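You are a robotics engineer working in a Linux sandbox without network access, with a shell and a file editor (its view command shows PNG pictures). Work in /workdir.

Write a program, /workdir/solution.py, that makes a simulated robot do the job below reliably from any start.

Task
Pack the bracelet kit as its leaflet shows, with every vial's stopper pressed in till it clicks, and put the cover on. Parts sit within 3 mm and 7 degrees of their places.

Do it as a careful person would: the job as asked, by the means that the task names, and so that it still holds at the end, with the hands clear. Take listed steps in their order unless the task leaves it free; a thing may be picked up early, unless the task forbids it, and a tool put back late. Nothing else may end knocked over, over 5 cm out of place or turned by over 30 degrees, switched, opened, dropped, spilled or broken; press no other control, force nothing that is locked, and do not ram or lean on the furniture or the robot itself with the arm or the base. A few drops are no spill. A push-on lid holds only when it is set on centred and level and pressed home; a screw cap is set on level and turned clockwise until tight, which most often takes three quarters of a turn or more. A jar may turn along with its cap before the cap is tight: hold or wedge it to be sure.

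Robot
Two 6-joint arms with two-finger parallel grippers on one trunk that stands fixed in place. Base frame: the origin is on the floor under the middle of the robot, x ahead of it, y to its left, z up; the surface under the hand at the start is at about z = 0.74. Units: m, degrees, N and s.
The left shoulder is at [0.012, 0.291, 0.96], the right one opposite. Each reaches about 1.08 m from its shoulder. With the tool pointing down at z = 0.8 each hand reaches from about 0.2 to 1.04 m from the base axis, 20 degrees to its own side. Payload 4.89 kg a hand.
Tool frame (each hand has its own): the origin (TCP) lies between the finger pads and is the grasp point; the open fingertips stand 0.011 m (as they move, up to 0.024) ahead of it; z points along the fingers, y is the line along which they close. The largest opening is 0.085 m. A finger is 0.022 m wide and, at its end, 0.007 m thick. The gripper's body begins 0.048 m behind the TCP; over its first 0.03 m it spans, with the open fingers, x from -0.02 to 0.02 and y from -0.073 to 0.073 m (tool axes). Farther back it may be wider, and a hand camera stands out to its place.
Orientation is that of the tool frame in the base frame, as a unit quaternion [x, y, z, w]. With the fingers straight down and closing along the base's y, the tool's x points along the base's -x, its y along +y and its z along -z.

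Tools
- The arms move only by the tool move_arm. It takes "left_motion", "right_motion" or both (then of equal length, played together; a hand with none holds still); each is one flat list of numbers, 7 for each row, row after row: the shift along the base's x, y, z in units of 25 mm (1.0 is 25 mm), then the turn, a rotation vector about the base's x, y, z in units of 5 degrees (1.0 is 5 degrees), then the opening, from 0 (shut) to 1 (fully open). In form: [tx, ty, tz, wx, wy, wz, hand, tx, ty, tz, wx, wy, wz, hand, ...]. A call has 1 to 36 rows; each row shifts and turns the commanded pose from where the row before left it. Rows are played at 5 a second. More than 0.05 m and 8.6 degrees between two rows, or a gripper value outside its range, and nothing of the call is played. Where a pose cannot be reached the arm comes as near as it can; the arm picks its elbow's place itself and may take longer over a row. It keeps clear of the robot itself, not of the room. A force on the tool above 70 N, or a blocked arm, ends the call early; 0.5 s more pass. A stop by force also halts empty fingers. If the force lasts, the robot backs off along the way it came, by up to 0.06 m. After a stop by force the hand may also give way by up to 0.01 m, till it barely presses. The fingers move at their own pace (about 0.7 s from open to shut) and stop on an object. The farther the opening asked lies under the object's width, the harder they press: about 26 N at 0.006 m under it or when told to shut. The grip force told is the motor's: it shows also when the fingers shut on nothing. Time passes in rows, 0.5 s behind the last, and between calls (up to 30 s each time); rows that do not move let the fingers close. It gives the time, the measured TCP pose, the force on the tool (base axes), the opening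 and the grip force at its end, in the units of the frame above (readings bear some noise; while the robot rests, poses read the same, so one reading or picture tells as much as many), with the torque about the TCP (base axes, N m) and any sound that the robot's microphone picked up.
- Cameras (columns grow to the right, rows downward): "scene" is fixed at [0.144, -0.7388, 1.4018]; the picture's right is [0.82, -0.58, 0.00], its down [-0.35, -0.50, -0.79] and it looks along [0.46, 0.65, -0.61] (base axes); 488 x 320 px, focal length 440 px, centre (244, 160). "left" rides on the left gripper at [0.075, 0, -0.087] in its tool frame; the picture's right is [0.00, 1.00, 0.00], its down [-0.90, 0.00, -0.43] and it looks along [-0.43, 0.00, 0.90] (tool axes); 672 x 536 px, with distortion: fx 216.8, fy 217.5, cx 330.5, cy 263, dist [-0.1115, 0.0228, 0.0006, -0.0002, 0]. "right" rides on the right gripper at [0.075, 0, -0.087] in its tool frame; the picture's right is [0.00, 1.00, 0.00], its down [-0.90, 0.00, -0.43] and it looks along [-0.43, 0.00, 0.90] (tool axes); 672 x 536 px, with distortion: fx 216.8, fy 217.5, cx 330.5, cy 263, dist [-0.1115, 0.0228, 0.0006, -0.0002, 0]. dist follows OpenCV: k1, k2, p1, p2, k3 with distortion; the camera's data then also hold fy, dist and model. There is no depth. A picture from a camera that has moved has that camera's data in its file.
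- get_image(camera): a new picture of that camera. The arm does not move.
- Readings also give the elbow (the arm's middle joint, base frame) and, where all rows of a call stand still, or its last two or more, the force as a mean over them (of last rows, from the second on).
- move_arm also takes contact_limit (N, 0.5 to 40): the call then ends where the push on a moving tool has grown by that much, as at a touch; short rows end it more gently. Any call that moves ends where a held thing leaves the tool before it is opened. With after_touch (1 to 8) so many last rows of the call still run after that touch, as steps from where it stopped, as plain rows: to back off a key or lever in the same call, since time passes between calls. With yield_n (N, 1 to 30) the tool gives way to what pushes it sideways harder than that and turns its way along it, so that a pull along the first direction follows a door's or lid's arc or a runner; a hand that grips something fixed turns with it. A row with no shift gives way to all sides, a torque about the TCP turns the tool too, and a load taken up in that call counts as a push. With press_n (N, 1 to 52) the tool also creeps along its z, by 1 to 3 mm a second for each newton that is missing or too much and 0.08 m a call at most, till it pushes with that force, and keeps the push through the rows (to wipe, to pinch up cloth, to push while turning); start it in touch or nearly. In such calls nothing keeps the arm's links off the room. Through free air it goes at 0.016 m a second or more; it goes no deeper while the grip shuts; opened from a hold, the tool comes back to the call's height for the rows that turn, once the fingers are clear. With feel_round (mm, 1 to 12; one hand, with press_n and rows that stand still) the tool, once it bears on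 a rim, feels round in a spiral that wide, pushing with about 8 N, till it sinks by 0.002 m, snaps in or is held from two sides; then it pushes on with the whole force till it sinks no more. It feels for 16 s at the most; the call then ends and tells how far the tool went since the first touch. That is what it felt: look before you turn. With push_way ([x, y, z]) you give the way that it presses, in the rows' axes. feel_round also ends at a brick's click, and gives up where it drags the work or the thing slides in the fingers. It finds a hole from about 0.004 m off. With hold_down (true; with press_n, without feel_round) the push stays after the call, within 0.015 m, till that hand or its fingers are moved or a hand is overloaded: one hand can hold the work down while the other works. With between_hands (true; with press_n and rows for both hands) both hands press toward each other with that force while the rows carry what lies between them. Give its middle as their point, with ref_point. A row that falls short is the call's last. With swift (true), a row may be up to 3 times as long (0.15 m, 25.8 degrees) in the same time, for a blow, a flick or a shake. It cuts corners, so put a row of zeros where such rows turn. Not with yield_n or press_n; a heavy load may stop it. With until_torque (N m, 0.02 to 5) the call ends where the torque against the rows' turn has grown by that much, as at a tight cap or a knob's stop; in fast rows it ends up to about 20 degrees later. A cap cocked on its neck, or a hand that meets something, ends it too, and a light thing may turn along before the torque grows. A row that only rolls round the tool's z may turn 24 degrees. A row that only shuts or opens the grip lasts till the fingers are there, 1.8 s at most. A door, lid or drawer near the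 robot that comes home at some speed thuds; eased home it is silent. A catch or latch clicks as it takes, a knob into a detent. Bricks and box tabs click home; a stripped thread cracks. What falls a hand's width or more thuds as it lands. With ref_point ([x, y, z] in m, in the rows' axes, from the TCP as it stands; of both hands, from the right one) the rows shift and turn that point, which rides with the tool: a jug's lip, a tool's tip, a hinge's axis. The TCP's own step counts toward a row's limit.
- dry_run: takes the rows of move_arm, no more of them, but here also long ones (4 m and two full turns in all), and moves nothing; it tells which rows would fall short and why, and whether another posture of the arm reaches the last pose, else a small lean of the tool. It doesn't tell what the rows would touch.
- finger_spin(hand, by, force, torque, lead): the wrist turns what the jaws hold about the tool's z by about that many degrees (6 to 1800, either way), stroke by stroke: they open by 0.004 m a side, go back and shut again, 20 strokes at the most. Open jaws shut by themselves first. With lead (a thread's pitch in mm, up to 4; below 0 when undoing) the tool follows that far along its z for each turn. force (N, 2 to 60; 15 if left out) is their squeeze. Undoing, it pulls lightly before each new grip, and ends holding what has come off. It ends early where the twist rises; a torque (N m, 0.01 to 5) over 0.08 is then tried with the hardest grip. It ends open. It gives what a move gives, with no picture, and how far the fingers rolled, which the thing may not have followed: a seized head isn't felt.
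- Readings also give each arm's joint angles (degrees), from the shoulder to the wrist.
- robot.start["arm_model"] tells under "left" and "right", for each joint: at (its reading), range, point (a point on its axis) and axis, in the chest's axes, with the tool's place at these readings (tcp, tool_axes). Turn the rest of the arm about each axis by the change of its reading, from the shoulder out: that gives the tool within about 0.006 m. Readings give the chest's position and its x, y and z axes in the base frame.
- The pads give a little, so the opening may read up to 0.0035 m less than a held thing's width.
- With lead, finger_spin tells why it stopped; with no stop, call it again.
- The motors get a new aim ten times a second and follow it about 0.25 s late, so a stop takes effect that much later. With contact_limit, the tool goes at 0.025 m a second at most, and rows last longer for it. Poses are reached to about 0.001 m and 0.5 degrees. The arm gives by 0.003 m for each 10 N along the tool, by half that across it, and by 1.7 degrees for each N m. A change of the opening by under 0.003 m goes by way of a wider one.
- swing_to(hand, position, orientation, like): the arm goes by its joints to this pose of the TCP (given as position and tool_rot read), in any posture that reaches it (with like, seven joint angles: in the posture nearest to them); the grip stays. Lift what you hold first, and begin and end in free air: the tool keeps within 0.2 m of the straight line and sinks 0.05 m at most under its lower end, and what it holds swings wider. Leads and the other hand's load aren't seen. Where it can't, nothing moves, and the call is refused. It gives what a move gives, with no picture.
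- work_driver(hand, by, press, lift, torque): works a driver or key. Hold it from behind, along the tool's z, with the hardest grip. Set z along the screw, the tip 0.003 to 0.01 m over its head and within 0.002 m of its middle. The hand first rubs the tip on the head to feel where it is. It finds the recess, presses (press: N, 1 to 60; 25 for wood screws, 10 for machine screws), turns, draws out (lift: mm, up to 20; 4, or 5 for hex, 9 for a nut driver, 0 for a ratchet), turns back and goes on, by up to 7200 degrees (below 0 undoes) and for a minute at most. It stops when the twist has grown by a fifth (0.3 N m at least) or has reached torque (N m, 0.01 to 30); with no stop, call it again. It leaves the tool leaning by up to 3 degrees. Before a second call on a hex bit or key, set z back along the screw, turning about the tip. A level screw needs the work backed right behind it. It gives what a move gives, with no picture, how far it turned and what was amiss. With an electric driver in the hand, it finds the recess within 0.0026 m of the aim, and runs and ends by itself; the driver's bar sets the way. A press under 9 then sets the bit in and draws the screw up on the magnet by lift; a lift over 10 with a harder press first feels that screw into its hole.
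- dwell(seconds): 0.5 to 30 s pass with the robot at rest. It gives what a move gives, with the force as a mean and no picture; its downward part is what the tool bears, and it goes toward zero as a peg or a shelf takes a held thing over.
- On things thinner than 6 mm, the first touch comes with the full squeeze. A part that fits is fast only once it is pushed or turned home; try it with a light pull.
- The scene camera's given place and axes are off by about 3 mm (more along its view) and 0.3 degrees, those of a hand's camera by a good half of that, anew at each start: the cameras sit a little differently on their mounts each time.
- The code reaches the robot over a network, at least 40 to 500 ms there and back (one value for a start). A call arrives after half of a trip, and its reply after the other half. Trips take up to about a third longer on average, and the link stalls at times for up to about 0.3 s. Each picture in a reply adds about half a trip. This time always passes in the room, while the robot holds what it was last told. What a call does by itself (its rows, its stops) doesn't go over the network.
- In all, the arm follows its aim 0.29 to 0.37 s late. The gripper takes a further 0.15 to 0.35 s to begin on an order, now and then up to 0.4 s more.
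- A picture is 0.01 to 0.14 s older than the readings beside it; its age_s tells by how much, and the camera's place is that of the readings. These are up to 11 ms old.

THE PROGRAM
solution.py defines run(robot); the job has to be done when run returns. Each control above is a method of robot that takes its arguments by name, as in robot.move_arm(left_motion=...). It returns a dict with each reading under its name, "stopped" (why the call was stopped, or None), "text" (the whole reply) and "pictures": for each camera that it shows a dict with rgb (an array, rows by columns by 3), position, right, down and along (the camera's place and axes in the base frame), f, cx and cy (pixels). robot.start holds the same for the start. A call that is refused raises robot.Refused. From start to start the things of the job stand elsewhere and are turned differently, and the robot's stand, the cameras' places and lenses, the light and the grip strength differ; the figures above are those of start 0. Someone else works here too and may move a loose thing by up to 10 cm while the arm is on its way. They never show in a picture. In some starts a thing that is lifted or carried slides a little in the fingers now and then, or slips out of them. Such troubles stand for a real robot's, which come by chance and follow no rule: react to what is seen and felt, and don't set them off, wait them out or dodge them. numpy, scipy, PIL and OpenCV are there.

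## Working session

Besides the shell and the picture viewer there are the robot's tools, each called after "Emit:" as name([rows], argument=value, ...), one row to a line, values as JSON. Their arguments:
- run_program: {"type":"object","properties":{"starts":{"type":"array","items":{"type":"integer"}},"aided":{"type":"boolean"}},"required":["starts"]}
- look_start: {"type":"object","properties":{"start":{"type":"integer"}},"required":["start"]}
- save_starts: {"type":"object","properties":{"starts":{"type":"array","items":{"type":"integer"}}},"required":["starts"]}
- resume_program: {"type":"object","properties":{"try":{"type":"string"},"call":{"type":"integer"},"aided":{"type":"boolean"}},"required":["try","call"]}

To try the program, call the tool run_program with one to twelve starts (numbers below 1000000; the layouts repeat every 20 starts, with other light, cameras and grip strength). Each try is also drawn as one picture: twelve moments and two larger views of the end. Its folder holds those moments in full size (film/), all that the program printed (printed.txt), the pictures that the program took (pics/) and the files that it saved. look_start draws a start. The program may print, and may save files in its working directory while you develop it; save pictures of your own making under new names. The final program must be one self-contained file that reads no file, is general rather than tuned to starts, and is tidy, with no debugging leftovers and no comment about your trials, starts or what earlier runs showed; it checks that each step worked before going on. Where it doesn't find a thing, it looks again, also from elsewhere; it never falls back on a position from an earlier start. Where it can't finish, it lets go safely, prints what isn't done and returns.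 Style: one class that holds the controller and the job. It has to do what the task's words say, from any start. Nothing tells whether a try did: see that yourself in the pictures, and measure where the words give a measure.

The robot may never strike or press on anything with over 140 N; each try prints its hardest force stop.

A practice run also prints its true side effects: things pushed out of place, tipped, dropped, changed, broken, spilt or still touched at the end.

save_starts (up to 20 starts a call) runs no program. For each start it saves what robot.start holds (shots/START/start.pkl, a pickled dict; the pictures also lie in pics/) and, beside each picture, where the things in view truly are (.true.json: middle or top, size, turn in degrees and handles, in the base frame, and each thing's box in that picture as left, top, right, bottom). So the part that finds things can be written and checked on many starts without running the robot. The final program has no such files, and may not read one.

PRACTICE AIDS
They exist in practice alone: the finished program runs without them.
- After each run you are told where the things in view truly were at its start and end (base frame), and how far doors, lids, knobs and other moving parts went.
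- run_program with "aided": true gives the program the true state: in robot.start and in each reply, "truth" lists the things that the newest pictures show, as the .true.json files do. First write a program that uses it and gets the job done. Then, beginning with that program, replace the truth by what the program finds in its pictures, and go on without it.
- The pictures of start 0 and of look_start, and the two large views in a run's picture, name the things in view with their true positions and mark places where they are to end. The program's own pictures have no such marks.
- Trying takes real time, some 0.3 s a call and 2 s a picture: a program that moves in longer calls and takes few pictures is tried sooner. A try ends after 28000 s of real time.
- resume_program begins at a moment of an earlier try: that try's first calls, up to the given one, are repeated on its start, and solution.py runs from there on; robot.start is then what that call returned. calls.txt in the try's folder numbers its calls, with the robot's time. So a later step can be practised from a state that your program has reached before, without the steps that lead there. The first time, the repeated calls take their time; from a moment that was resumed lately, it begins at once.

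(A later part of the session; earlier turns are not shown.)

Emit:
run_program(starts=[0], aided=true)

```text
start 0: the program ran to its end; ended at 87 s after 74 calls; force stops 0; side effects: none; picture: runs/004_start0/film.png
truly, at the start (base frame, m): kit tray middle [0.523, -0.07, 0.75], turned -89.0 degrees; red bead vial middle [0.369, -0.052, 0.763], turned -140.0 degrees; orange bead vial middle [0.552, 0.197, 0.763], turned -167.0 degrees; yellow bead vial middle [0.376, -0.179, 0.763], turned -153.0 degrees; green bead vial middle [0.604, 0.082, 0.763], turned 67.0 degrees; teal bead vial middle [0.596, 0.148, 0.763], turned -73.0 degrees; blue bead vial middle [0.584, -0.315, 0.763], turned -36.0 degrees; purple bead vial middle [0.438, -0.075, 0.763], turned -121.0 degrees; pink bead vial middle [0.506, -0.275, 0.763], turned 16.0 degrees; black elastic reel middle [0.7, -0.25, 0.755], turned 8.0 degrees; white elastic reel middle [0.404, 0.212, 0.755], turned 29.0 degrees; clasp tin middle [0.668, 0.198, 0.748], turned 27.0 degrees; kit cover middle [0.691, -0.081, 0.783], turned -88.0 degrees; vial stopper middle [0.532, 0.139, 0.748], turned -62.0 degrees; vial stopper middle [0.433, 0.019, 0.748], turned -146.0 degrees; vial stopper middle [0.37, 0.099, 0.748], turned 121.0 degrees
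truly, at the end (base frame, m): kit tray middle [0.523, -0.07, 0.75], turned -89.0 degrees; red bead vial middle [0.369, -0.052, 0.763], turned -140.0 degrees; orange bead vial middle [0.552, 0.197, 0.763], turned -167.0 degrees; yellow bead vial middle [0.376, -0.179, 0.763], turned -153.0 degrees; green bead vial middle [0.604, 0.082, 0.763], turned 67.0 degrees; teal bead vial middle [0.596, 0.148, 0.763], turned -73.0 degrees; blue bead vial middle [0.584, -0.315, 0.763], turned -36.0 degrees; purple bead vial middle [0.438, -0.075, 0.763], turned -121.0 degrees; pink bead vial middle [0.506, -0.275, 0.763], turned 16.0 degrees; black elastic reel middle [0.7, -0.25, 0.755], turned 8.0 degrees; white elastic reel middle [0.404, 0.212, 0.755], turned 29.0 degrees; clasp tin middle [0.668, 0.198, 0.748], turned 27.0 degrees; kit cover middle [0.691, -0.081, 0.783], turned -88.0 degrees; vial stopper middle [0.532, 0.139, 0.748], turned -62.0 degrees; vial stopper middle [0.486, 0.097, 0.748], turned -142.0 degrees; vial stopper middle [0.37, 0.099, 0.748], turned 121.0 degrees
.0399 0.1 None []
op 0.03 t 46.8 [0.5229, -0.0692, 0.84] [-0.34 -0.11 -0.46] F [0.4, -0.5, 0.4] M [0.0, 0.0, 0.0] w 0.0298 0.0 None []
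op 0.02 t 48.2 [0.5229, -0.0692, 0.84] [-0.34 -0.11 -0.46] F [0.1, 0.0, 0.2] M [-0.01, 0.03, -0.04] w 0.0199 0.0 None []
op 0.0 t 49.6 [0.5229, -0.0692, 0.84] [-0.34 -0.11 -0.46] F [-0.3, 0.8, -0.1] M [-0.04, 0.0, 0.01] w 0.0 19.7 None []
 t 53.2 [0.4004, -0.26, 0.7754] [0.11 0.34 0.23] F [-0.1, 0.0, -0.6] M [0.01, 0.0, -0.01] w 0.0 19.6 None []
touch shut t 55.5 [0.4015, -0.2603, 0.764] [0.23 0.23 0.23] F [0.0, -0.7, 0.5] M [0.01, 0.0, -0.01] w 0.0 19.5 stopped in row 9 (right hand): the force on the tool changed by as much as was asked; the commanded pose now lies on the row's line, as far along as the tool got ["stopped in row 9 (right hand): the force on the tool changed by as much as was asked; the commanded pose now lies on the row's line, as far along as the tool got"]
touch 34 t 61.0 [0.4026, -0.2615, 0.763] [0.23 0.11 0.23] F [0.5, 0.3, 0.5] M [-0.01, 0.02, 0.0] w 0.034 0.1 stopped in row 13 (right hand): the force on the tool changed by as much as was asked; the commanded pose now lies on the row's line, as far along as the tool got ["stopped in row 13 (right hand): the force on the tool changed by as much as was asked; the commanded pose now lies on the row's line, as far along as the tool got"]
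touch 22 t 65.0 [0.4024, -0.2606, 0.764] [0.23 0.   0.23] F [-0.5, 0.5, 0.8] M [0.04, -0.02, 0.02] w 0.0219 0.0 stopped in row 6 (right hand): the force on the tool changed by as much as was asked; the commanded pose now lies on the row's line, as far along as the tool got ["stopped in row 6 (right hand): the force on the tool changed by as much as was asked; the commanded pose now lies on the row's line, as far along as the tool got"]
 t 70.0 [0.4336, 0.0173, 0.8003] [ 0.11  0.11 -0.34] F [0.1, -0.3, -0.4] M [0.01, -0.01, -0.01] w 0.0362 0.1 None []
 t 72.0 [0.4336, 0.0198, 0.7688] [ 0.11  0.11 -0.34] F [0.7, 0.6, 0.1] M [0.01, 0.01, 0.0] w 0.0362 0.1 None []
grip t 73.6 [0.4336, 0.0198, 0.7689] [ 0.11  0.11 -0.34] F [0.2, 0.2, -0.2] M [-0.01, 0.0, 0.0] w 0.0001 20.4 None []
 t 74.8 [0.4326, 0.0197, 0.8184] [ 0.23  0.11 -0.34] F [0.2, 1.0, 0.2] M [0.01, -0.03, -0.03] w 0.0001 20.6 None []
 t 82.8 [0.5012, 0.1289, 0.9743] [-68.24 -68.65 -69.35] F [-0.5, -0.1, 0.6] M [0.01, 0.04, 0.02] w 0.0852 0.0 None []
 t 87.2 [0.4986, 0.0861, 0.9896] [-68.64 -69.06 -69.75] F [0.3, -0.2, -0.3] M [-0.01, 0.03, 0.0] w 0.0852 0.0 None []
```

```bash
cd /workdir; head -40 runs/004_start0/printed.txt | cut -c1-170; ls runs/004_start0; cat > dev/mont.py <<'EOF'
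import sys,pickle,glob,numpy as np,cv2
run=sys.argv[1]; idx=[int(a) for a in sys.argv[2].split(',')]; cols=int(sys.argv[3]) if len(sys.argv)>3 else 3
sc=float(sys.argv[4]) if len(sys.argv)>4 else 1
crop=[int(a) for a in sys.argv[5].split(',')] if len(sys.argv)>5 else None
ims=[]
for i in idx:
    p=pickle.load(open(glob.glob(f'/workdir/runs/{run}*/**/p{i:03d}.pkl',recursive=True)[0],'rb'))
    im=p['rgb'][:,:,::-1].copy()
    if crop: im=im[crop[1]:crop[3],crop[0]:crop[2]]
    im=cv2.resize(im,None,fx=sc,fy=sc,interpolation=cv2.INTER_CUBIC)
    cv2.putText(im,f"{i} {p.get('tag','')}",(5,18),0,0.6,(0,255,255),2); ims.append(im)
H=max(i.shape[0] for i in ims);W=max(i.shape[1] for i in ims)
rows=-(-len(ims)//cols); out=np.zeros((rows*H,cols*W,3),np.uint8)
for k,im in enumerate(ims): out[k//cols*H:k//cols*H+im.shape[0],k%cols*W:k%cols*W+im.shape[1]]=im
cv2.imwrite('/workdir/v/m.png',out)
EOF
python3 dev/mont.py 004 1,3,8,11,13,14,15,16,19
```

```text
 t 3.1 [0.5501, 0.4499, 1.0492] [-0.23  0.    0.  ] F [-0.1, -0.6, 0.8] M [-0.02, 0.0, 0.01] w 0.0852 0.0 None []
 t 6.7 [0.5574, -0.0697, 0.9509] [-0.11  0.    0.  ] F [0.3, 0.2, -0.4] M [0.03, 0.0, 0.0] w 0.0852 0.0 None []
want [ 0.523 -0.07   0.95 ] 0 t 7.8 [0.5248, -0.0707, 0.9501] [ 0.   -0.11  0.  ] F [0.3, 0.2, 0.6] M [-0.02, -0.01, -0.01] w 0.0852 0.1 None []
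want [ 0.563 -0.07   0.84 ] 0 t 9.4 [0.5658, -0.069, 0.8406] [0.   0.11 0.  ] F [0.0, 0.4, 0.3] M [0.01, 0.03, 0.03] w 0.0852 0.1 None []
want [ 0.5513 -0.0417  0.84  ] 45 t 11.4 [0.5492, -0.043, 0.8384] [-0.12  0.   45.03] F [0.2, -0.5, 0.4] M [-0.03, -0.01, 0.0] w 0.0852 0.2 None []
want [ 0.523 -0.03   0.84 ] 90 t 13.4 [0.5221, -0.0294, 0.8397] [ 0.38  0.   89.92] F [0.5, -0.1, -0.6] M [-0.01, -0.02, -0.02] w 0.0852 0.0 None []
want [ 0.4947 -0.0417  0.86  ] 135 t 15.3 [0.4946, -0.0424, 0.8606] [ -0.15  -0.29 135.23] F [-1.0, -0.2, -0.5] M [-0.03, -0.01, -0.02] w 0.0852 0.0 None []
want [ 0.5513 -0.0983  0.84  ] -45 t 21.4 [0.5515, -0.0984, 0.8396] [  0.    -0.12 -44.92] F [0.0, 0.1, 0.3] M [0.0, 0.01, -0.03] w 0.0852 0.2 None []
want [ 0.523 -0.11   0.84 ] -90 t 23.4 [0.5237, -0.1104, 0.8401] [  0.13  -0.25 -89.84] F [-0.7, -0.1, -0.1] M [0.02, 0.0, 0.01] w 0.0852 0.0 None []
want [ 0.4947 -0.0983  0.86  ] -135 t 25.3 [0.4944, -0.0989, 0.8603] [   0.15    0.   -135.33] F [0.6, 0.4, 0.8] M [-0.01, 0.01, -0.01] w 0.0852 0.0 None []
want [ 0.563 -0.07   0.8  ] 0 t 29.5 [0.5627, -0.068, 0.8001] [-0.34 -0.11  0.11] F [-0.2, -0.3, -1.2] M [0.0, 0.01, -0.04] w 0.0852 0.1 None []
 t 30.7 [0.5233, -0.0709, 0.8397] [0.   0.23 0.11] F [0.6, -0.5, 0.0] M [-0.01, 0.0, 0.0] w 0.0852 0.0 None []
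zero t 31.6 [0.5232, -0.0707, 0.8401] [0.   0.34 0.11] F [-0.5, 0.7, -0.6] M [-0.03, 0.0, -0.01] w 0.0852 0.1 None []
zero t 32.4 [0.5232, -0.0707, 0.84] [0.   0.34 0.11] F [0.0, -0.5, -0.5] M [-0.03, -0.01, -0.03] w 0.0852 0.0 None []
zero t 33.3 [0.5232, -0.0707, 0.8401] [0.   0.34 0.11] F [-0.1, 0.9, 1.3] M [0.03, 0.01, -0.01] w 0.0852 0.1 None []
+.3x t 34.1 [0.5232, -0.0707, 0.8401] [0.   0.34 0.11] F [0.0, -0.3, 0.4] M [0.02, 0.0, 0.02] w 0.0852 0.2 None []
+.3x t 35.0 [0.5241, -0.0715, 0.8399] [0.   0.34 0.11] F [0.1, 0.2, 0.5] M [0.01, -0.01, -0.02] w 0.0852 0.1 None []
+.3x t 35.9 [0.5245, -0.0705, 0.8399] [0.   0.34 0.11] F [0.5, 1.0, 0.5] M [0.0, 0.03, 0.02] w 0.0852 0.1 None []
+.3x t 36.8 [0.5246, -0.0705, 0.84] [0.   0.34 0.11] F [1.1, 0.7, 0.2] M [-0.01, 0.0, 0.03] w 0.0852 0.1 None []
-.3x t 37.6 [0.5246, -0.0705, 0.84] [0.   0.34 0.11] F [-0.1, 0.1, 0.1] M [0.01, -0.01, 0.03] w 0.0852 0.0 None []
-.3x t 38.5 [0.5241, -0.0715, 0.8402] [0.   0.34 0.11] F [0.1, -0.5, -0.1] M [0.0, 0.01, -0.03] w 0.0852 0.1 None []
-.3x t 39.3 [0.524, -0.0715, 0.8401] [0.   0.34 0.11] F [-0.2, 0.2, -0.5] M [-0.01, 0.02, 0.01] w 0.0852 0.2 None []
-.3x t 40.2 [0.5233, -0.0707, 0.84] [0.   0.34 0.11] F [0.6, -0.5, 0.8] M [-0.02, 0.04, 0.01] w 0.0852 0.1 None []
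servo t 41.1 [0.5236, -0.0701, 0.8403] [0.46 0.   0.11] F [-0.2, 0.3, 0.1] M [-0.04, 0.05, 0.0] w 0.0852 0.0 None []
servo t 41.9 [0.5224, -0.0703, 0.8402] [-0.23 -0.11  0.11] F [0.0, -0.2, -0.2] M [-0.01, 0.03, 0.0] w 0.0852 0.0 None []
servo t 42.8 [0.5229, -0.0692, 0.84] [-0.34 -0.11 -0.46] F [0.8, 0.5, 0.5] M [0.03, -0.02, 0.0] w 0.0852 0.0 None []
op 0.06 t 44.1 [0.5229, -0.0692, 0.84] [-0.34 -0.11 -0.46] F [0.3, 0.4, 0.1] M [0.01, -0.02, 0.01] w 0.0599 0.1 None []
op 0.04 t 45.5 [0.5229, -0.0692, 0.84] [-0.34 -0.11 -0.46] F [-0.1, 0.2, 0.4] M [-0.01, 0.03, 0.01] w 0.0399 0.1 None []
op 0.03 t 46.8 [0.5229, -0.0692, 0.84] [-0.34 -0.11 -0.46] F [0.4, -0.5, 0.4] M [0.0, 0.0, 0.0] w 0.0298 0.0 None []
op 0.02 t 48.2 [0.5229, -0.0692, 0.84] [-0.34 -0.11 -0.46] F [0.1, 0.0, 0.2] M [-0.01, 0.03, -0.04] w 0.0199 0.0 None []
op 0.0 t 49.6 [0.5229, -0.0692, 0.84] [-0.34 -0.11 -0.46] F [-0.3, 0.8, -0.1] M [-0.04, 0.0, 0.01] w 0.0 19.7 None []
 t 53.2 [0.4004, -0.26, 0.7754] [0.11 0.34 0.23] F [-0.1, 0.0, -0.6] M [0.01, 0.0, -0.01] w 0.0 19.6 None []
touch shut t 55.5 [0.4015, -0.2603, 0.764] [0.23 0.23 0.23] F [0.0, -0.7, 0.5] M [0.01, 0.0, -0.01] w 0.0 19.5 stopped in row 9 (right hand): the force on the tool change
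touch 34 t 61.0 [0.4026, -0.2615, 0.763] [0.23 0.11 0.23] F [0.5, 0.3, 0.5] M [-0.01, 0.02, 0.0] w 0.034 0.1 stopped in row 13 (right hand): the force on the tool changed
touch 22 t 65.0 [0.4024, -0.2606, 0.764] [0.23 0.   0.23] F [-0.5, 0.5, 0.8] M [0.04, -0.02, 0.02] w 0.0219 0.0 stopped in row 6 (right hand): the force on the tool chang
 t 70.0 [0.4336, 0.0173, 0.8003] [ 0.11  0.11 -0.34] F [0.1, -0.3, -0.4] M [0.01, -0.01, -0.01] w 0.0362 0.1 None []
 t 72.0 [0.4336, 0.0198, 0.7688] [ 0.11  0.11 -0.34] F [0.7, 0.6, 0.1] M [0.01, 0.01, 0.0] w 0.0362 0.1 None []
grip t 73.6 [0.4336, 0.0198, 0.7689] [ 0.11  0.11 -0.34] F [0.2, 0.2, -0.2] M [-0.01, 0.0, 0.0] w 0.0001 20.4 None []
 t 74.8 [0.4326, 0.0197, 0.8184] [ 0.23  0.11 -0.34] F [0.2, 1.0, 0.2] M [0.01, -0.03, -0.03] w 0.0001 20.6 None []
 t 82.8 [0.5012, 0.1289, 0.9743] [-68.24 -68.65 -69.35] F [-0.5, -0.1, 0.6] M [0.01, 0.04, 0.02] w 0.0852 0.0 None []
calls.txt
film
film.png
p000.pkl
p001.pkl
p002.pkl
p003.pkl
p004.pkl
p005.pkl
p006.pkl
p007.pkl
p008.pkl
p009.pkl
p010.pkl
p011.pkl
p012.pkl
p013.pkl
p014.pkl
p015.pkl
p016.pkl
p017.pkl
p018.pkl
p019.pkl
p020.pkl
p021.pkl
pics
printed.txt
solution.py
```

View /workdir/v/m.png

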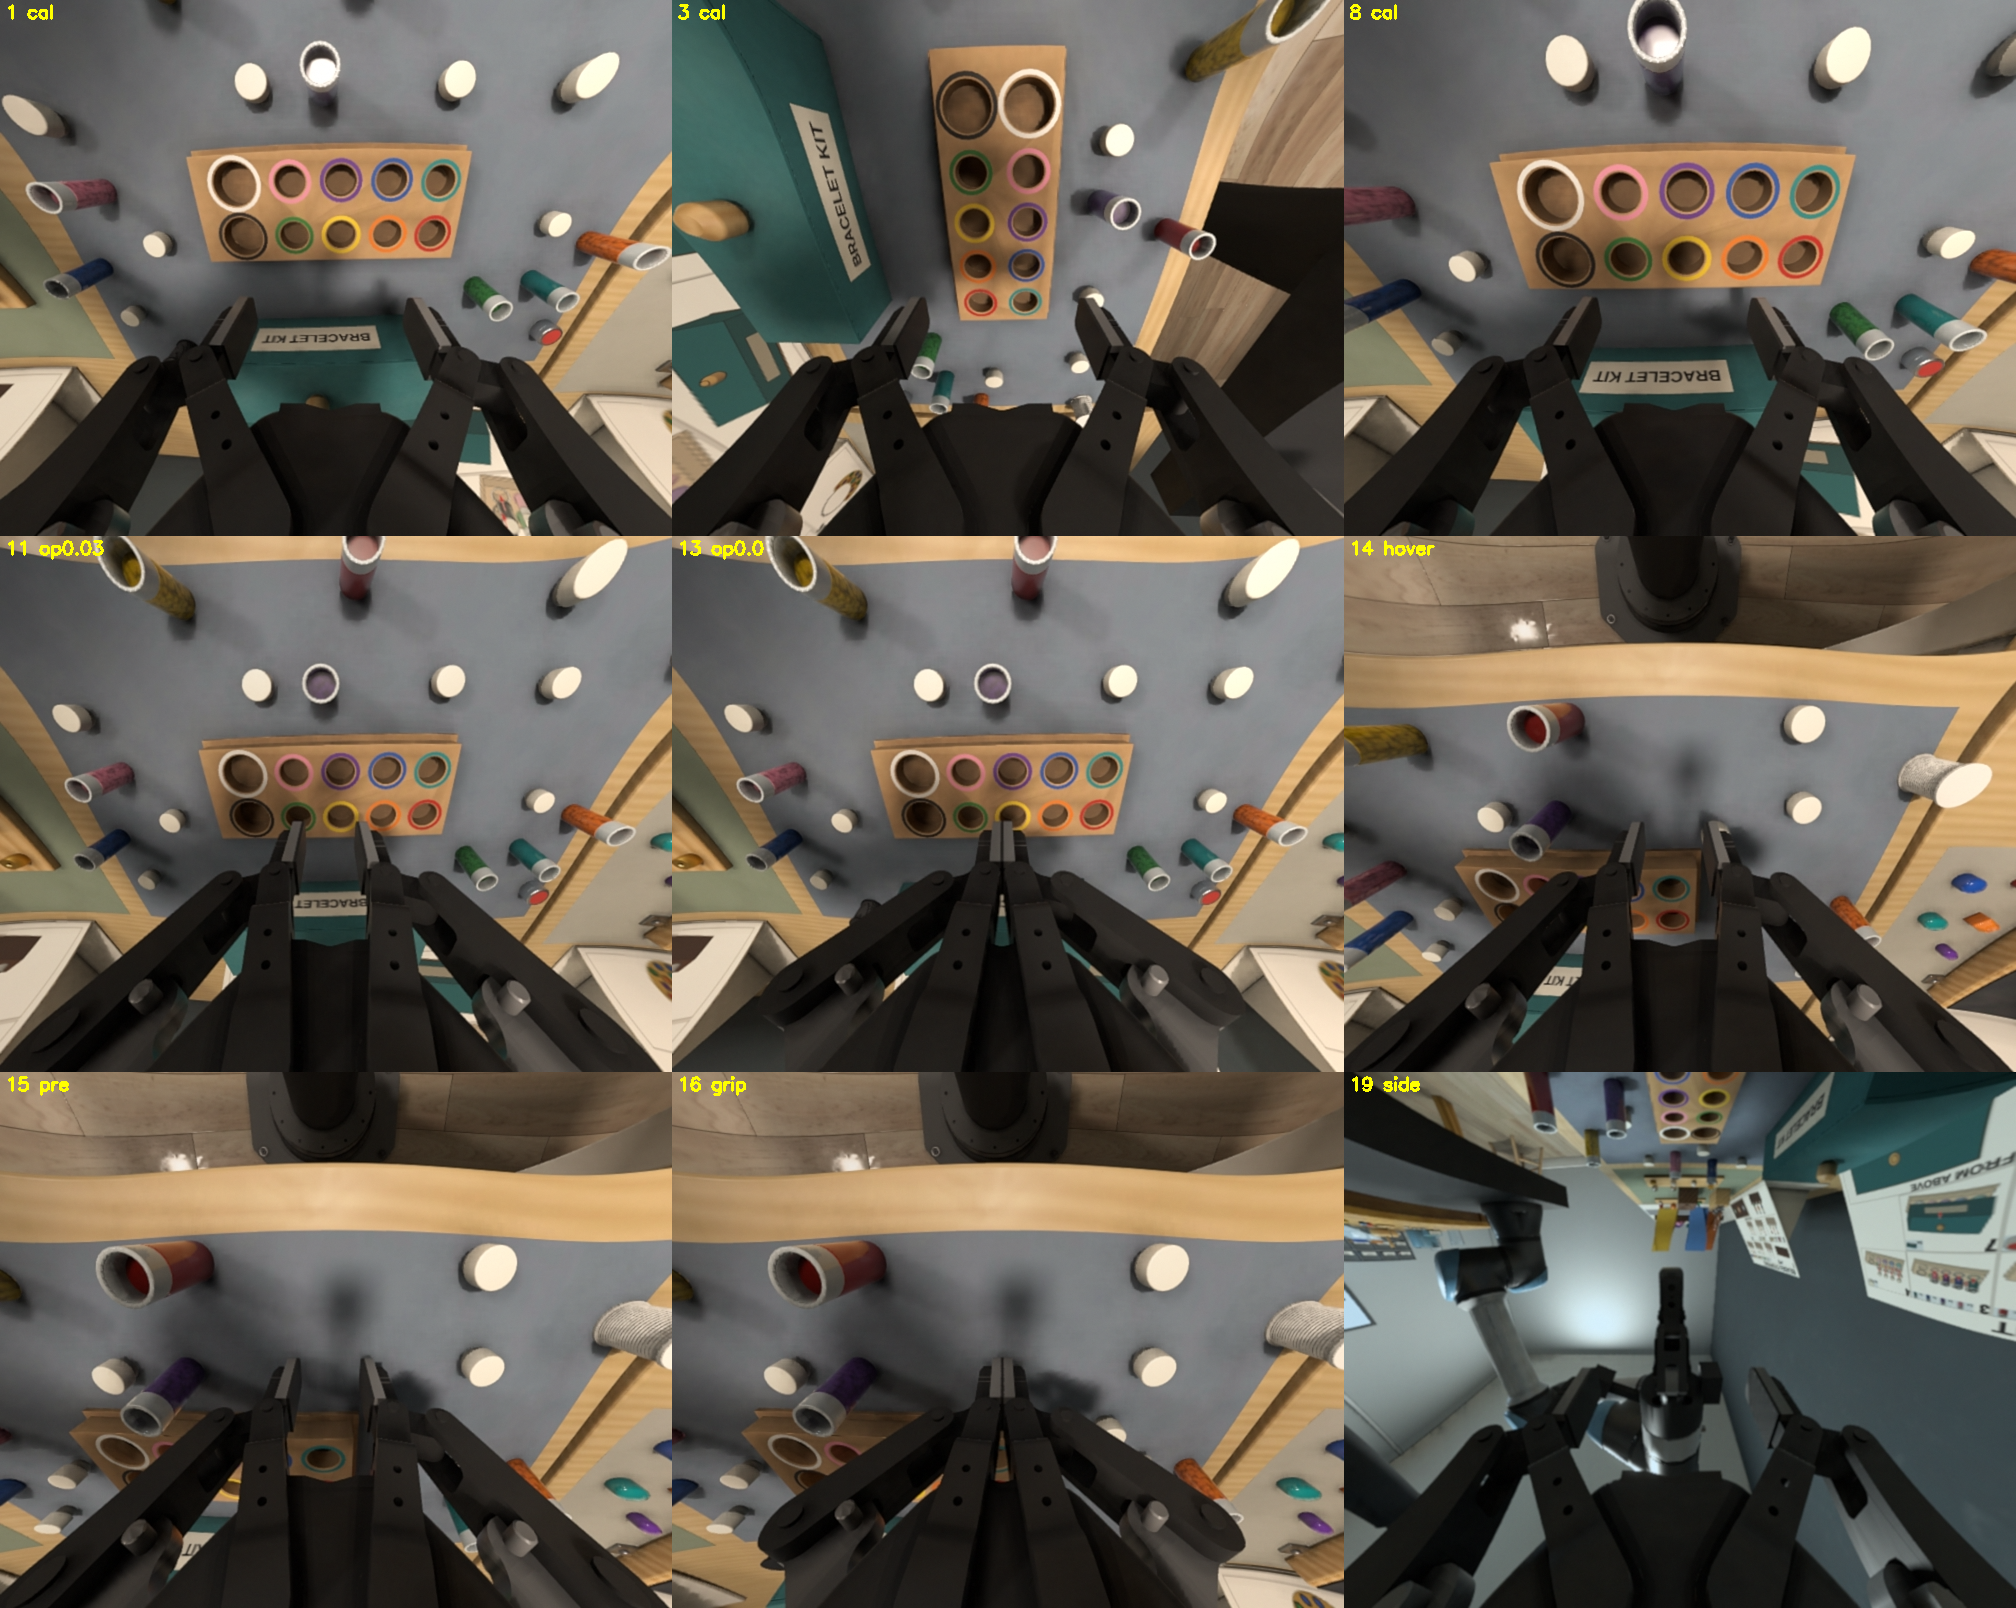

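```bash
cd /workdir; cat > dev/geo.py <<'EOF'
import numpy as np,cv2,pickle,glob
from scipy.spatial.transform import Rotation as R
def load(run,i): return pickle.load(open(glob.glob(f'/workdir/runs/{run}*/p{i:03d}.pkl')[0],'rb'))
def proj(p,X,cal=np.zeros(6),intr=np.zeros(5)):
    M=np.array([p['right'],p['down'],p['along']]); U,_,V=np.linalg.svd(M); M=U@V
    c=(X-p['position'])@M.T-cal[:3]
    c=c@R.from_rotvec(cal[3:]).as_matrix()
    x=c[...,0]/c[...,2]; y=c[...,1]/c[...,2]
    k1,k2,p1,p2,_=p.get('dist',np.zeros(5)); r2=x*x+y*y; k1=k1+intr[3]; k2=k2+intr[4]
    g=1+k1*r2+k2*r2*r2
    return np.stack([p['cx']+intr[1]+p['f']*(1+intr[0])*(x*g+2*p1*x*y+p2*(r2+2*x*x)),p['cy']+intr[2]+p.get('fy',p['f'])*(1+intr[0])*(y*g+p1*(r2+2*y*y)+2*p2*x*y)],-1)
def ortho(p,c,z,hx,hy,res,cal=np.zeros(6)):
    xs=np.arange(-hx,hx,res)+c[0]; ys=np.arange(-hy,hy,res)+c[1]
    X=np.stack(list(np.meshgrid(xs,ys,indexing='ij'))+[np.full((len(xs),len(ys)),z)],-1)
    uv=proj(p,X,cal).astype(np.float32)
    return cv2.remap(p['rgb'],uv[...,0],uv[...,1],cv2.INTER_CUBIC)
EOF
python3 -c "
import sys; sys.path.insert(0,'dev')
from geo import *
ims=[ortho(load('004',i),(0.523,-0.07),0.76,0.06,0.125,0.0002) for i in (8,3,6)]
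cv2.imwrite('v/m.png',np.vstack(ims)[:,:,::-1])
"
```

```text
(no output)
```

View /workdir/v/m.png

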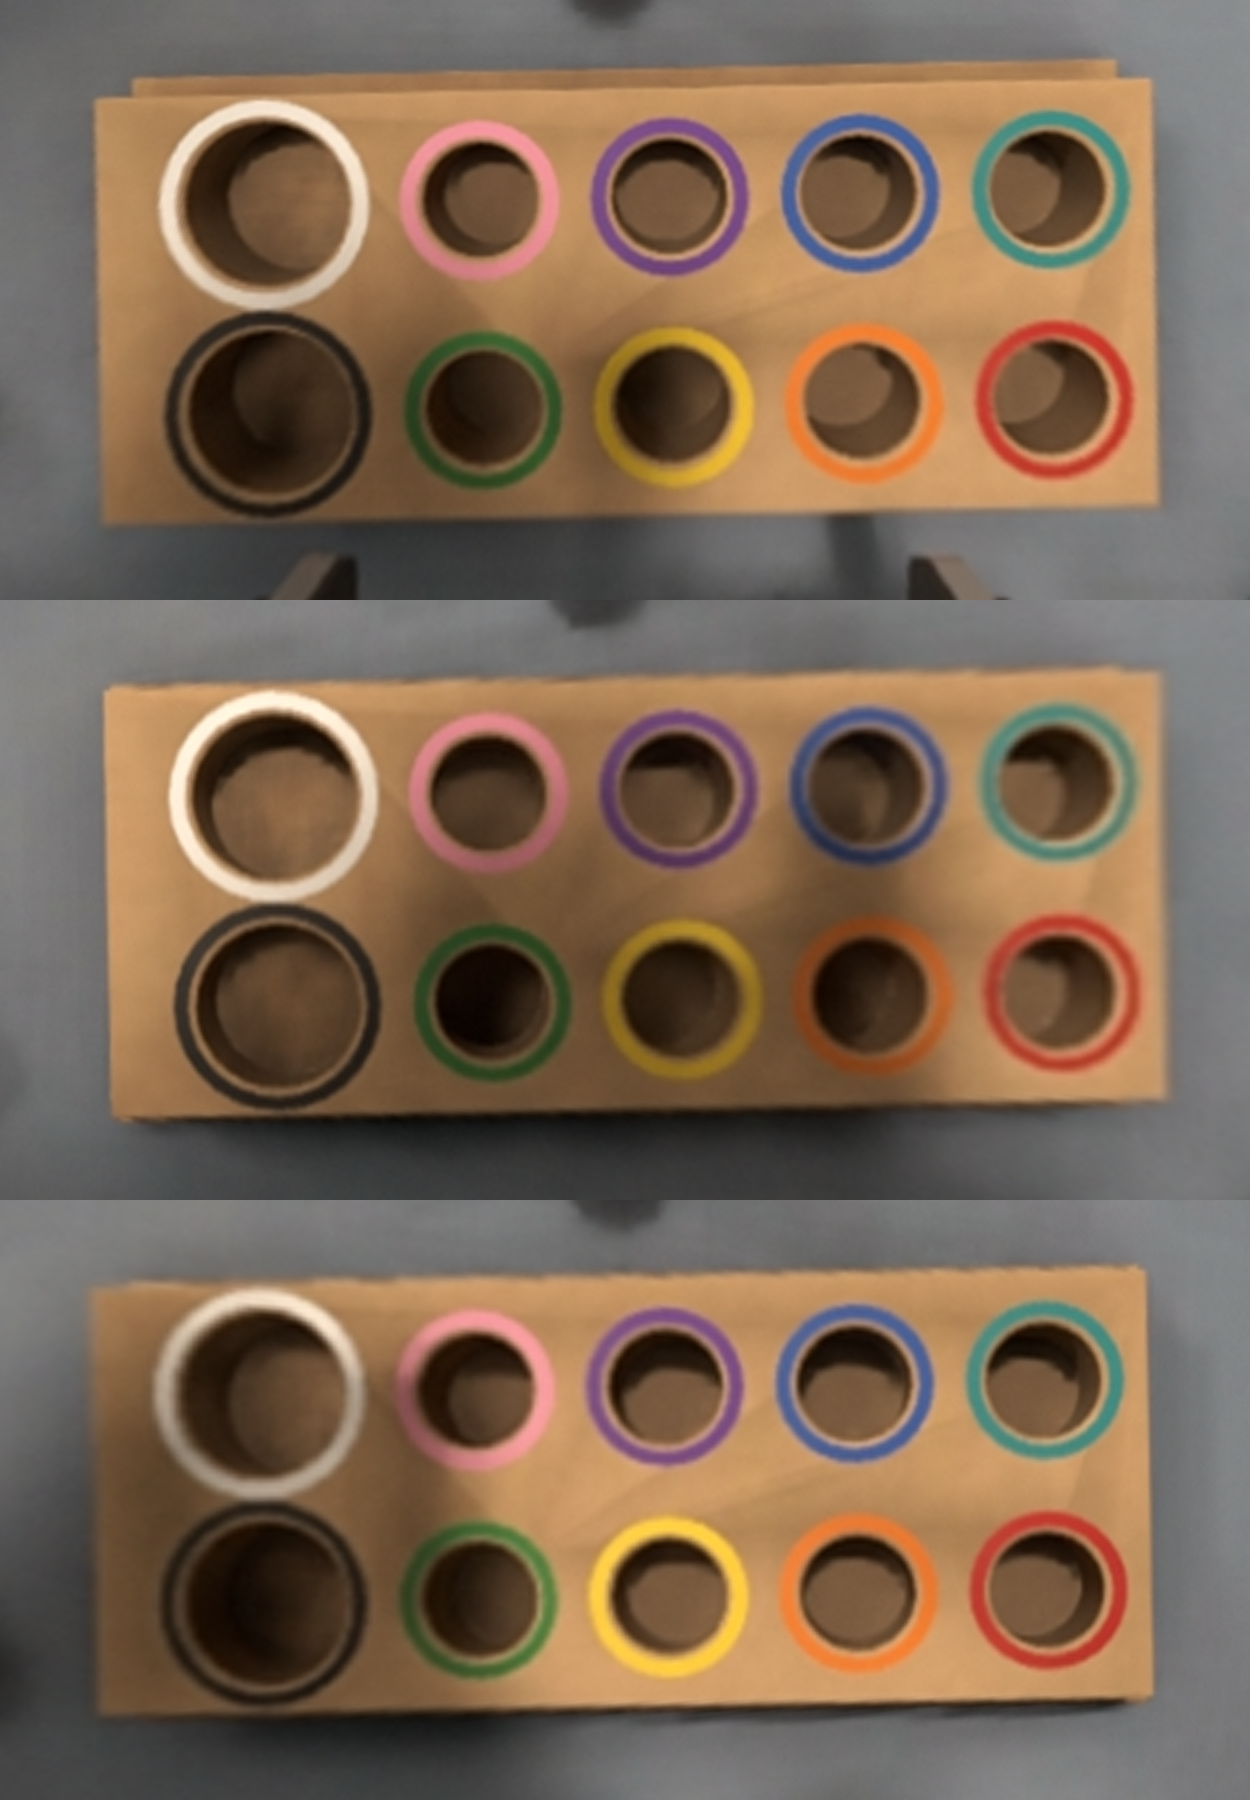

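```bash
cd /workdir; cat > dev/ba.py <<'EOF'
import sys; sys.path.insert(0,'dev')
from geo import *
from scipy.optimize import least_squares
from scipy.ndimage import gaussian_filter1d
np.set_printoptions(precision=3,suppress=True,linewidth=150)
H=np.array([[u,v] for v in (0.021,-0.021) for u in (-0.085,-0.047,-0.009,0.029,0.072)]); RR=np.array([.0158]*4+[.0208]+[.0158]*4+[.0208])
def world(t,H):
    c,s=np.cos(t[2]),np.sin(t[2]); return np.c_[t[0]+c*H[:,0]-s*H[:,1],t[1]+s*H[:,0]+c*H[:,1],np.full(len(H),t[3])]
def unproj(p,uv,z,cal,intr=np.zeros(5)):
    K=np.array([[p['f']*(1+intr[0]),0,p['cx']+intr[1]],[0,p['fy']*(1+intr[0]),p['cy']+intr[2]],[0,0,1]])
    d=np.array(p['dist'])+[intr[3],intr[4],0,0,0]
    n=cv2.undistortPointsIter(uv.reshape(-1,1,2).astype(float),K,d,None,None,(3,40,1e-9)).reshape(-1,2)
    M=np.array([p['right'],p['down'],p['along']]); U,_,V=np.linalg.svd(M); M=U@V
    d=np.c_[n,np.ones(len(n))]@R.from_rotvec(cal[3:]).as_matrix().T@M; o=p['position']+cal[:3]@M
    return o+d*((z-o[2])/d[:,2])[:,None]
def edges(p,C,r,cal,w):
    a=np.linspace(0,2*np.pi,48,endpoint=False); n=np.c_[np.cos(a),np.sin(a),0*a]; s=np.arange(-w-.001,w+.001,0.0001)
    X=C+n[:,None]*(r+s)[None,:,None]; uv=proj(p,X,cal).astype(np.float32)
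    im=cv2.remap(p['rgb'].astype(np.float32),uv[...,0],uv[...,1],cv2.INTER_CUBIC)
    d=np.median(im[:,np.abs(s-0.0015).argmin()],0)-np.median(im[:,np.abs(s+0.0013).argmin()],0); d/=np.linalg.norm(d)
    g=gaussian_filter1d(im@d,3,axis=1,order=1); g[:,np.abs(s)>w]=0
    k=g.argmax(1); return uv[np.arange(48),k]
P=[load('004',i) for i in range(9)]
t=np.array([0.523,-0.07,np.radians(-89),0.76]); cal=np.zeros(6)
for it in range(4):
    E=[[edges(p,C,r,cal,0.0025 if it<2 else 0.001) for C,r in zip(world(t,H),RR)] for p in P]
    def res(x,H=H,RR=RR,intr=np.zeros(5)):
        W=world(x[:4],H); out=[]
        for p,e in zip(P,E):
            X=unproj(p,np.array(e),x[3],x[4:10],intr).reshape(10,48,3)
            out.append(np.linalg.norm(X-W[:,None],axis=2)-RR[:,None])
        return np.array(out).ravel()*1000
    s=least_squares(res,np.r_[t,cal],loss='cauchy',f_scale=0.2,x_scale=1e-3); t=s.x[:4]; cal=s.x[4:]
    print(t[[0,1,3]]*1000,np.degrees(t[2]),cal[:3]*1000,np.degrees(cal[3:]),np.median(np.abs(s.fun)))
s2=least_squares(lambda x:np.r_[res(x[:10],x[10:30].reshape(10,2),x[30:40]),(x[10:30]-H.ravel())*100],np.r_[t,cal,H.ravel(),RR],loss='cauchy',f_scale=0.2,x_scale=1e-3)
print(s2.x[:4]*1000,s2.x[4:7]*1000,np.degrees(s2.x[7:10]));print(s2.x[10:30].reshape(10,2).T*1000,s2.x[30:]*1000,np.median(np.abs(s2.fun)))
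s3=least_squares(lambda x:res(x[:10],intr=x[10:15]*[1,200,200,1,1],RR=x[15:]),np.r_[t,cal,np.zeros(5),RR],loss='cauchy',f_scale=0.2,x_scale=1e-3)
print(s3.x[:4]*1000,s3.x[4:7]*1000,np.degrees(s3.x[7:10]),s3.x[10:15]*[100,200,200,1,1],np.median(np.abs(s3.fun)))
a=np.linspace(0,2*np.pi,48,endpoint=False)
for f in (s.fun,s3.fun):
  for r in f.reshape(len(P),10,48):
    r=np.clip(r,-.6,.6); dx=(r*np.cos(a)).mean(1)*2; dy=(r*np.sin(a)).mean(1)*2
    print(np.r_[dx.mean(),dy.mean(),dx.std(),dy.std()])
EOF
python3 dev/ba.py
```

```text
[521.83  -69.416 777.624] -88.17325629921838 [ -0.266   5.565 -16.58 ] [-0.249  0.355 -0.699] 0.14536419781493137
[521.83  -69.414 778.18 ] -88.1715456248319 [ -0.291   5.789 -17.088] [-0.256  0.365 -0.701] 0.11125033976723889
[521.829 -69.413 779.028] -88.19606727873872 [ -0.291   6.158 -17.854] [-0.256  0.359 -0.674] 0.10553167747999644
[521.831 -69.412 778.41 ] -88.17441201837471 [ -0.279   5.893 -17.299] [-0.255  0.36  -0.697] 0.10442377453713861
[  521.817   -69.411 -1539.218   779.624] [ -0.235   6.359 -18.223] [-0.258  0.348 -0.686]
[[-84.967 -46.989  -9.     28.979  71.957 -84.961 -46.952  -8.993  28.989  71.937]
 [ 20.971  21.007  21.004  20.976  20.908 -20.987 -20.996 -20.996 -20.941 -20.946]] [15.661 15.804 15.873 15.674 20.592 15.677 15.679 15.701 15.893 20.904] 0.10973739078461511
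[  521.831   -69.425 -1541.465   782.091] [ -0.273   7.377 -20.41 ] [-0.007  0.09  -0.585] [ 0.137 -0.939 -1.05  -0.006  0.005] 0.10707289297104666
[-0.116  0.025  0.041  0.05 ]
[0.045 0.048 0.066 0.066]
[ 0.009 -0.072  0.091  0.084]
[-0.046  0.065  0.074  0.093]
[0.099 0.147 0.063 0.081]
[-0.112 -0.033  0.047  0.099]
[-0.115 -0.014  0.041  0.089]
[ 0.199 -0.291  0.037  0.067]
[0.064 0.056 0.05  0.068]
[-0.03   0.017  0.051  0.075]
[0.068 0.051 0.05  0.086]
[ 0.012 -0.107  0.088  0.05 ]
[-0.059  0.022  0.047  0.047]
[0.039 0.121 0.064 0.048]
[-0.087 -0.002  0.058  0.061]
[-0.101  0.037  0.059  0.054]
[ 0.208 -0.263  0.047  0.078]
[0.048 0.03  0.037 0.018]
```

```bash
cd /workdir; python3 -c "
import json,numpy as np,pickle
A=[];
for s in range(20):
    T={}
    for c in ('scene','left','right'):
        for t in json.load(open(f'shots/{s}/pics/000_{c}.true.json'))['things']:
            T[(t['name'],tuple(t['centre']))]=t
    tr=[t for t in T.values() if t['name']=='kit tray'][0]; cv=[t for t in T.values() if t['name']=='kit cover'][0]
    P=np.array([t['centre'][:2] for t in T.values() if 'kit' not in t['name']])
    D=np.linalg.norm(P[:,None]-P,axis=2)+np.eye(len(P))
    def bd(t):
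        a=np.radians(t['yaw']); q=(P-t['centre'][:2])@np.array([[np.cos(a),-np.sin(a)],[np.sin(a),np.cos(a)]])
        return np.linalg.norm(np.maximum(np.abs(q)-np.array(t['size'][:2])/2,0),axis=1).min()
    d=pickle.load(open(f'shots/{s}/start.pkl','rb'))['pictures']
    print(s,P.min(0),P.max(0),(P-tr['centre'][:2]).min(0).round(2),(P-tr['centre'][:2]).max(0).round(2),D.min().round(3),bd(tr).round(3),bd(cv).round(3),[(d[c]['f'],d[c]['cx'],d[c]['dist'][0]) for c in ('left','right')][0][0],d['scene']['f'])
from PIL import Image
W=Image.new('RGB',(672*3,400*5))
for i,s in enumerate([1,2,3,4,5,7,8,9,10,12,14,16,17,18,19]):
    W.paste(Image.open(f'shots/{s}/pics/000_'+('left' if s in(2,3,7,8,14,18,5,12) else 'right')+'.png').crop((0,0,672,400)),((i%3)*672,(i//3)*400))
W.save('v/m.png')
"
```

```text
0 [ 0.369 -0.315] [0.7   0.212] [-0.15 -0.24] [0.18 0.28] 0.061 0.037 0.059 216.8 439.6
1 [ 0.51  -0.172] [0.836 0.344] [-0.19 -0.29] [0.14 0.23] 0.055 0.053 0.034 216.8 435.8
2 [ 0.453 -0.243] [0.73  0.301] [-0.18 -0.29] [0.1  0.26] 0.063 0.049 0.073 216.8 426.7
3 [ 0.346 -0.308] [0.752 0.261] [-0.19 -0.3 ] [0.21 0.27] 0.051 0.061 0.032 216.8 439.6
4 [ 0.393 -0.163] [0.736 0.351] [-0.18 -0.25] [0.16 0.26] 0.045 0.037 0.052 216.8 439.6
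5 [ 0.354 -0.299] [0.712 0.224] [-0.18 -0.29] [0.18 0.23] 0.052 0.034 0.086 216.8 312.9
6 [ 0.449 -0.388] [0.806 0.196] [-0.18 -0.33] [0.18 0.26] 0.056 0.035 0.03 216.8 439.6
7 [ 0.363 -0.363] [0.671 0.221] [-0.16 -0.33] [0.14 0.26] 0.053 0.034 0.052 216.8 423.6
8 [ 0.365 -0.268] [0.697 0.289] [-0.13 -0.23] [0.2  0.33] 0.052 0.038 0.045 216.8 356.0
9 [ 0.368 -0.179] [0.7   0.411] [-0.16 -0.32] [0.17 0.27] 0.053 0.031 0.038 216.8 439.6
10 [ 0.345 -0.187] [0.694 0.344] [-0.18 -0.28] [0.17 0.26] 0.049 0.054 0.041 216.8 439.6
11 [ 0.328 -0.379] [0.688 0.213] [-0.2  -0.34] [0.16 0.25] 0.052 0.059 0.047 216.8 389.8
12 [ 0.396 -0.288] [0.744 0.22 ] [-0.19 -0.24] [0.16 0.27] 0.052 0.056 0.089 216.8 439.6
13 [ 0.414 -0.142] [0.747 0.401] [-0.16 -0.28] [0.17 0.26] 0.055 0.052 0.105 216.8 364.6
14 [ 0.463 -0.314] [0.841 0.145] [-0.16 -0.15] [0.21 0.31] 0.058 0.039 0.044 216.8 439.6
15 [ 0.467 -0.202] [0.776 0.375] [-0.17 -0.29] [0.14 0.29] 0.05 0.061 0.046 216.8 325.0
16 [ 0.532 -0.155] [0.837 0.338] [-0.14 -0.24] [0.16 0.25] 0.051 0.046 0.038 216.8 405.9
17 [ 0.411 -0.175] [0.755 0.354] [-0.13 -0.27] [0.21 0.26] 0.051 0.067 0.037 216.8 339.9
18 [ 0.347 -0.222] [0.71  0.269] [-0.18 -0.21] [0.18 0.28] 0.069 0.031 0.039 216.8 400.4
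19 [ 0.42  -0.253] [0.741 0.314] [-0.17 -0.34] [0.15 0.23] 0.052 0.048 0.035 216.8 339.7
```

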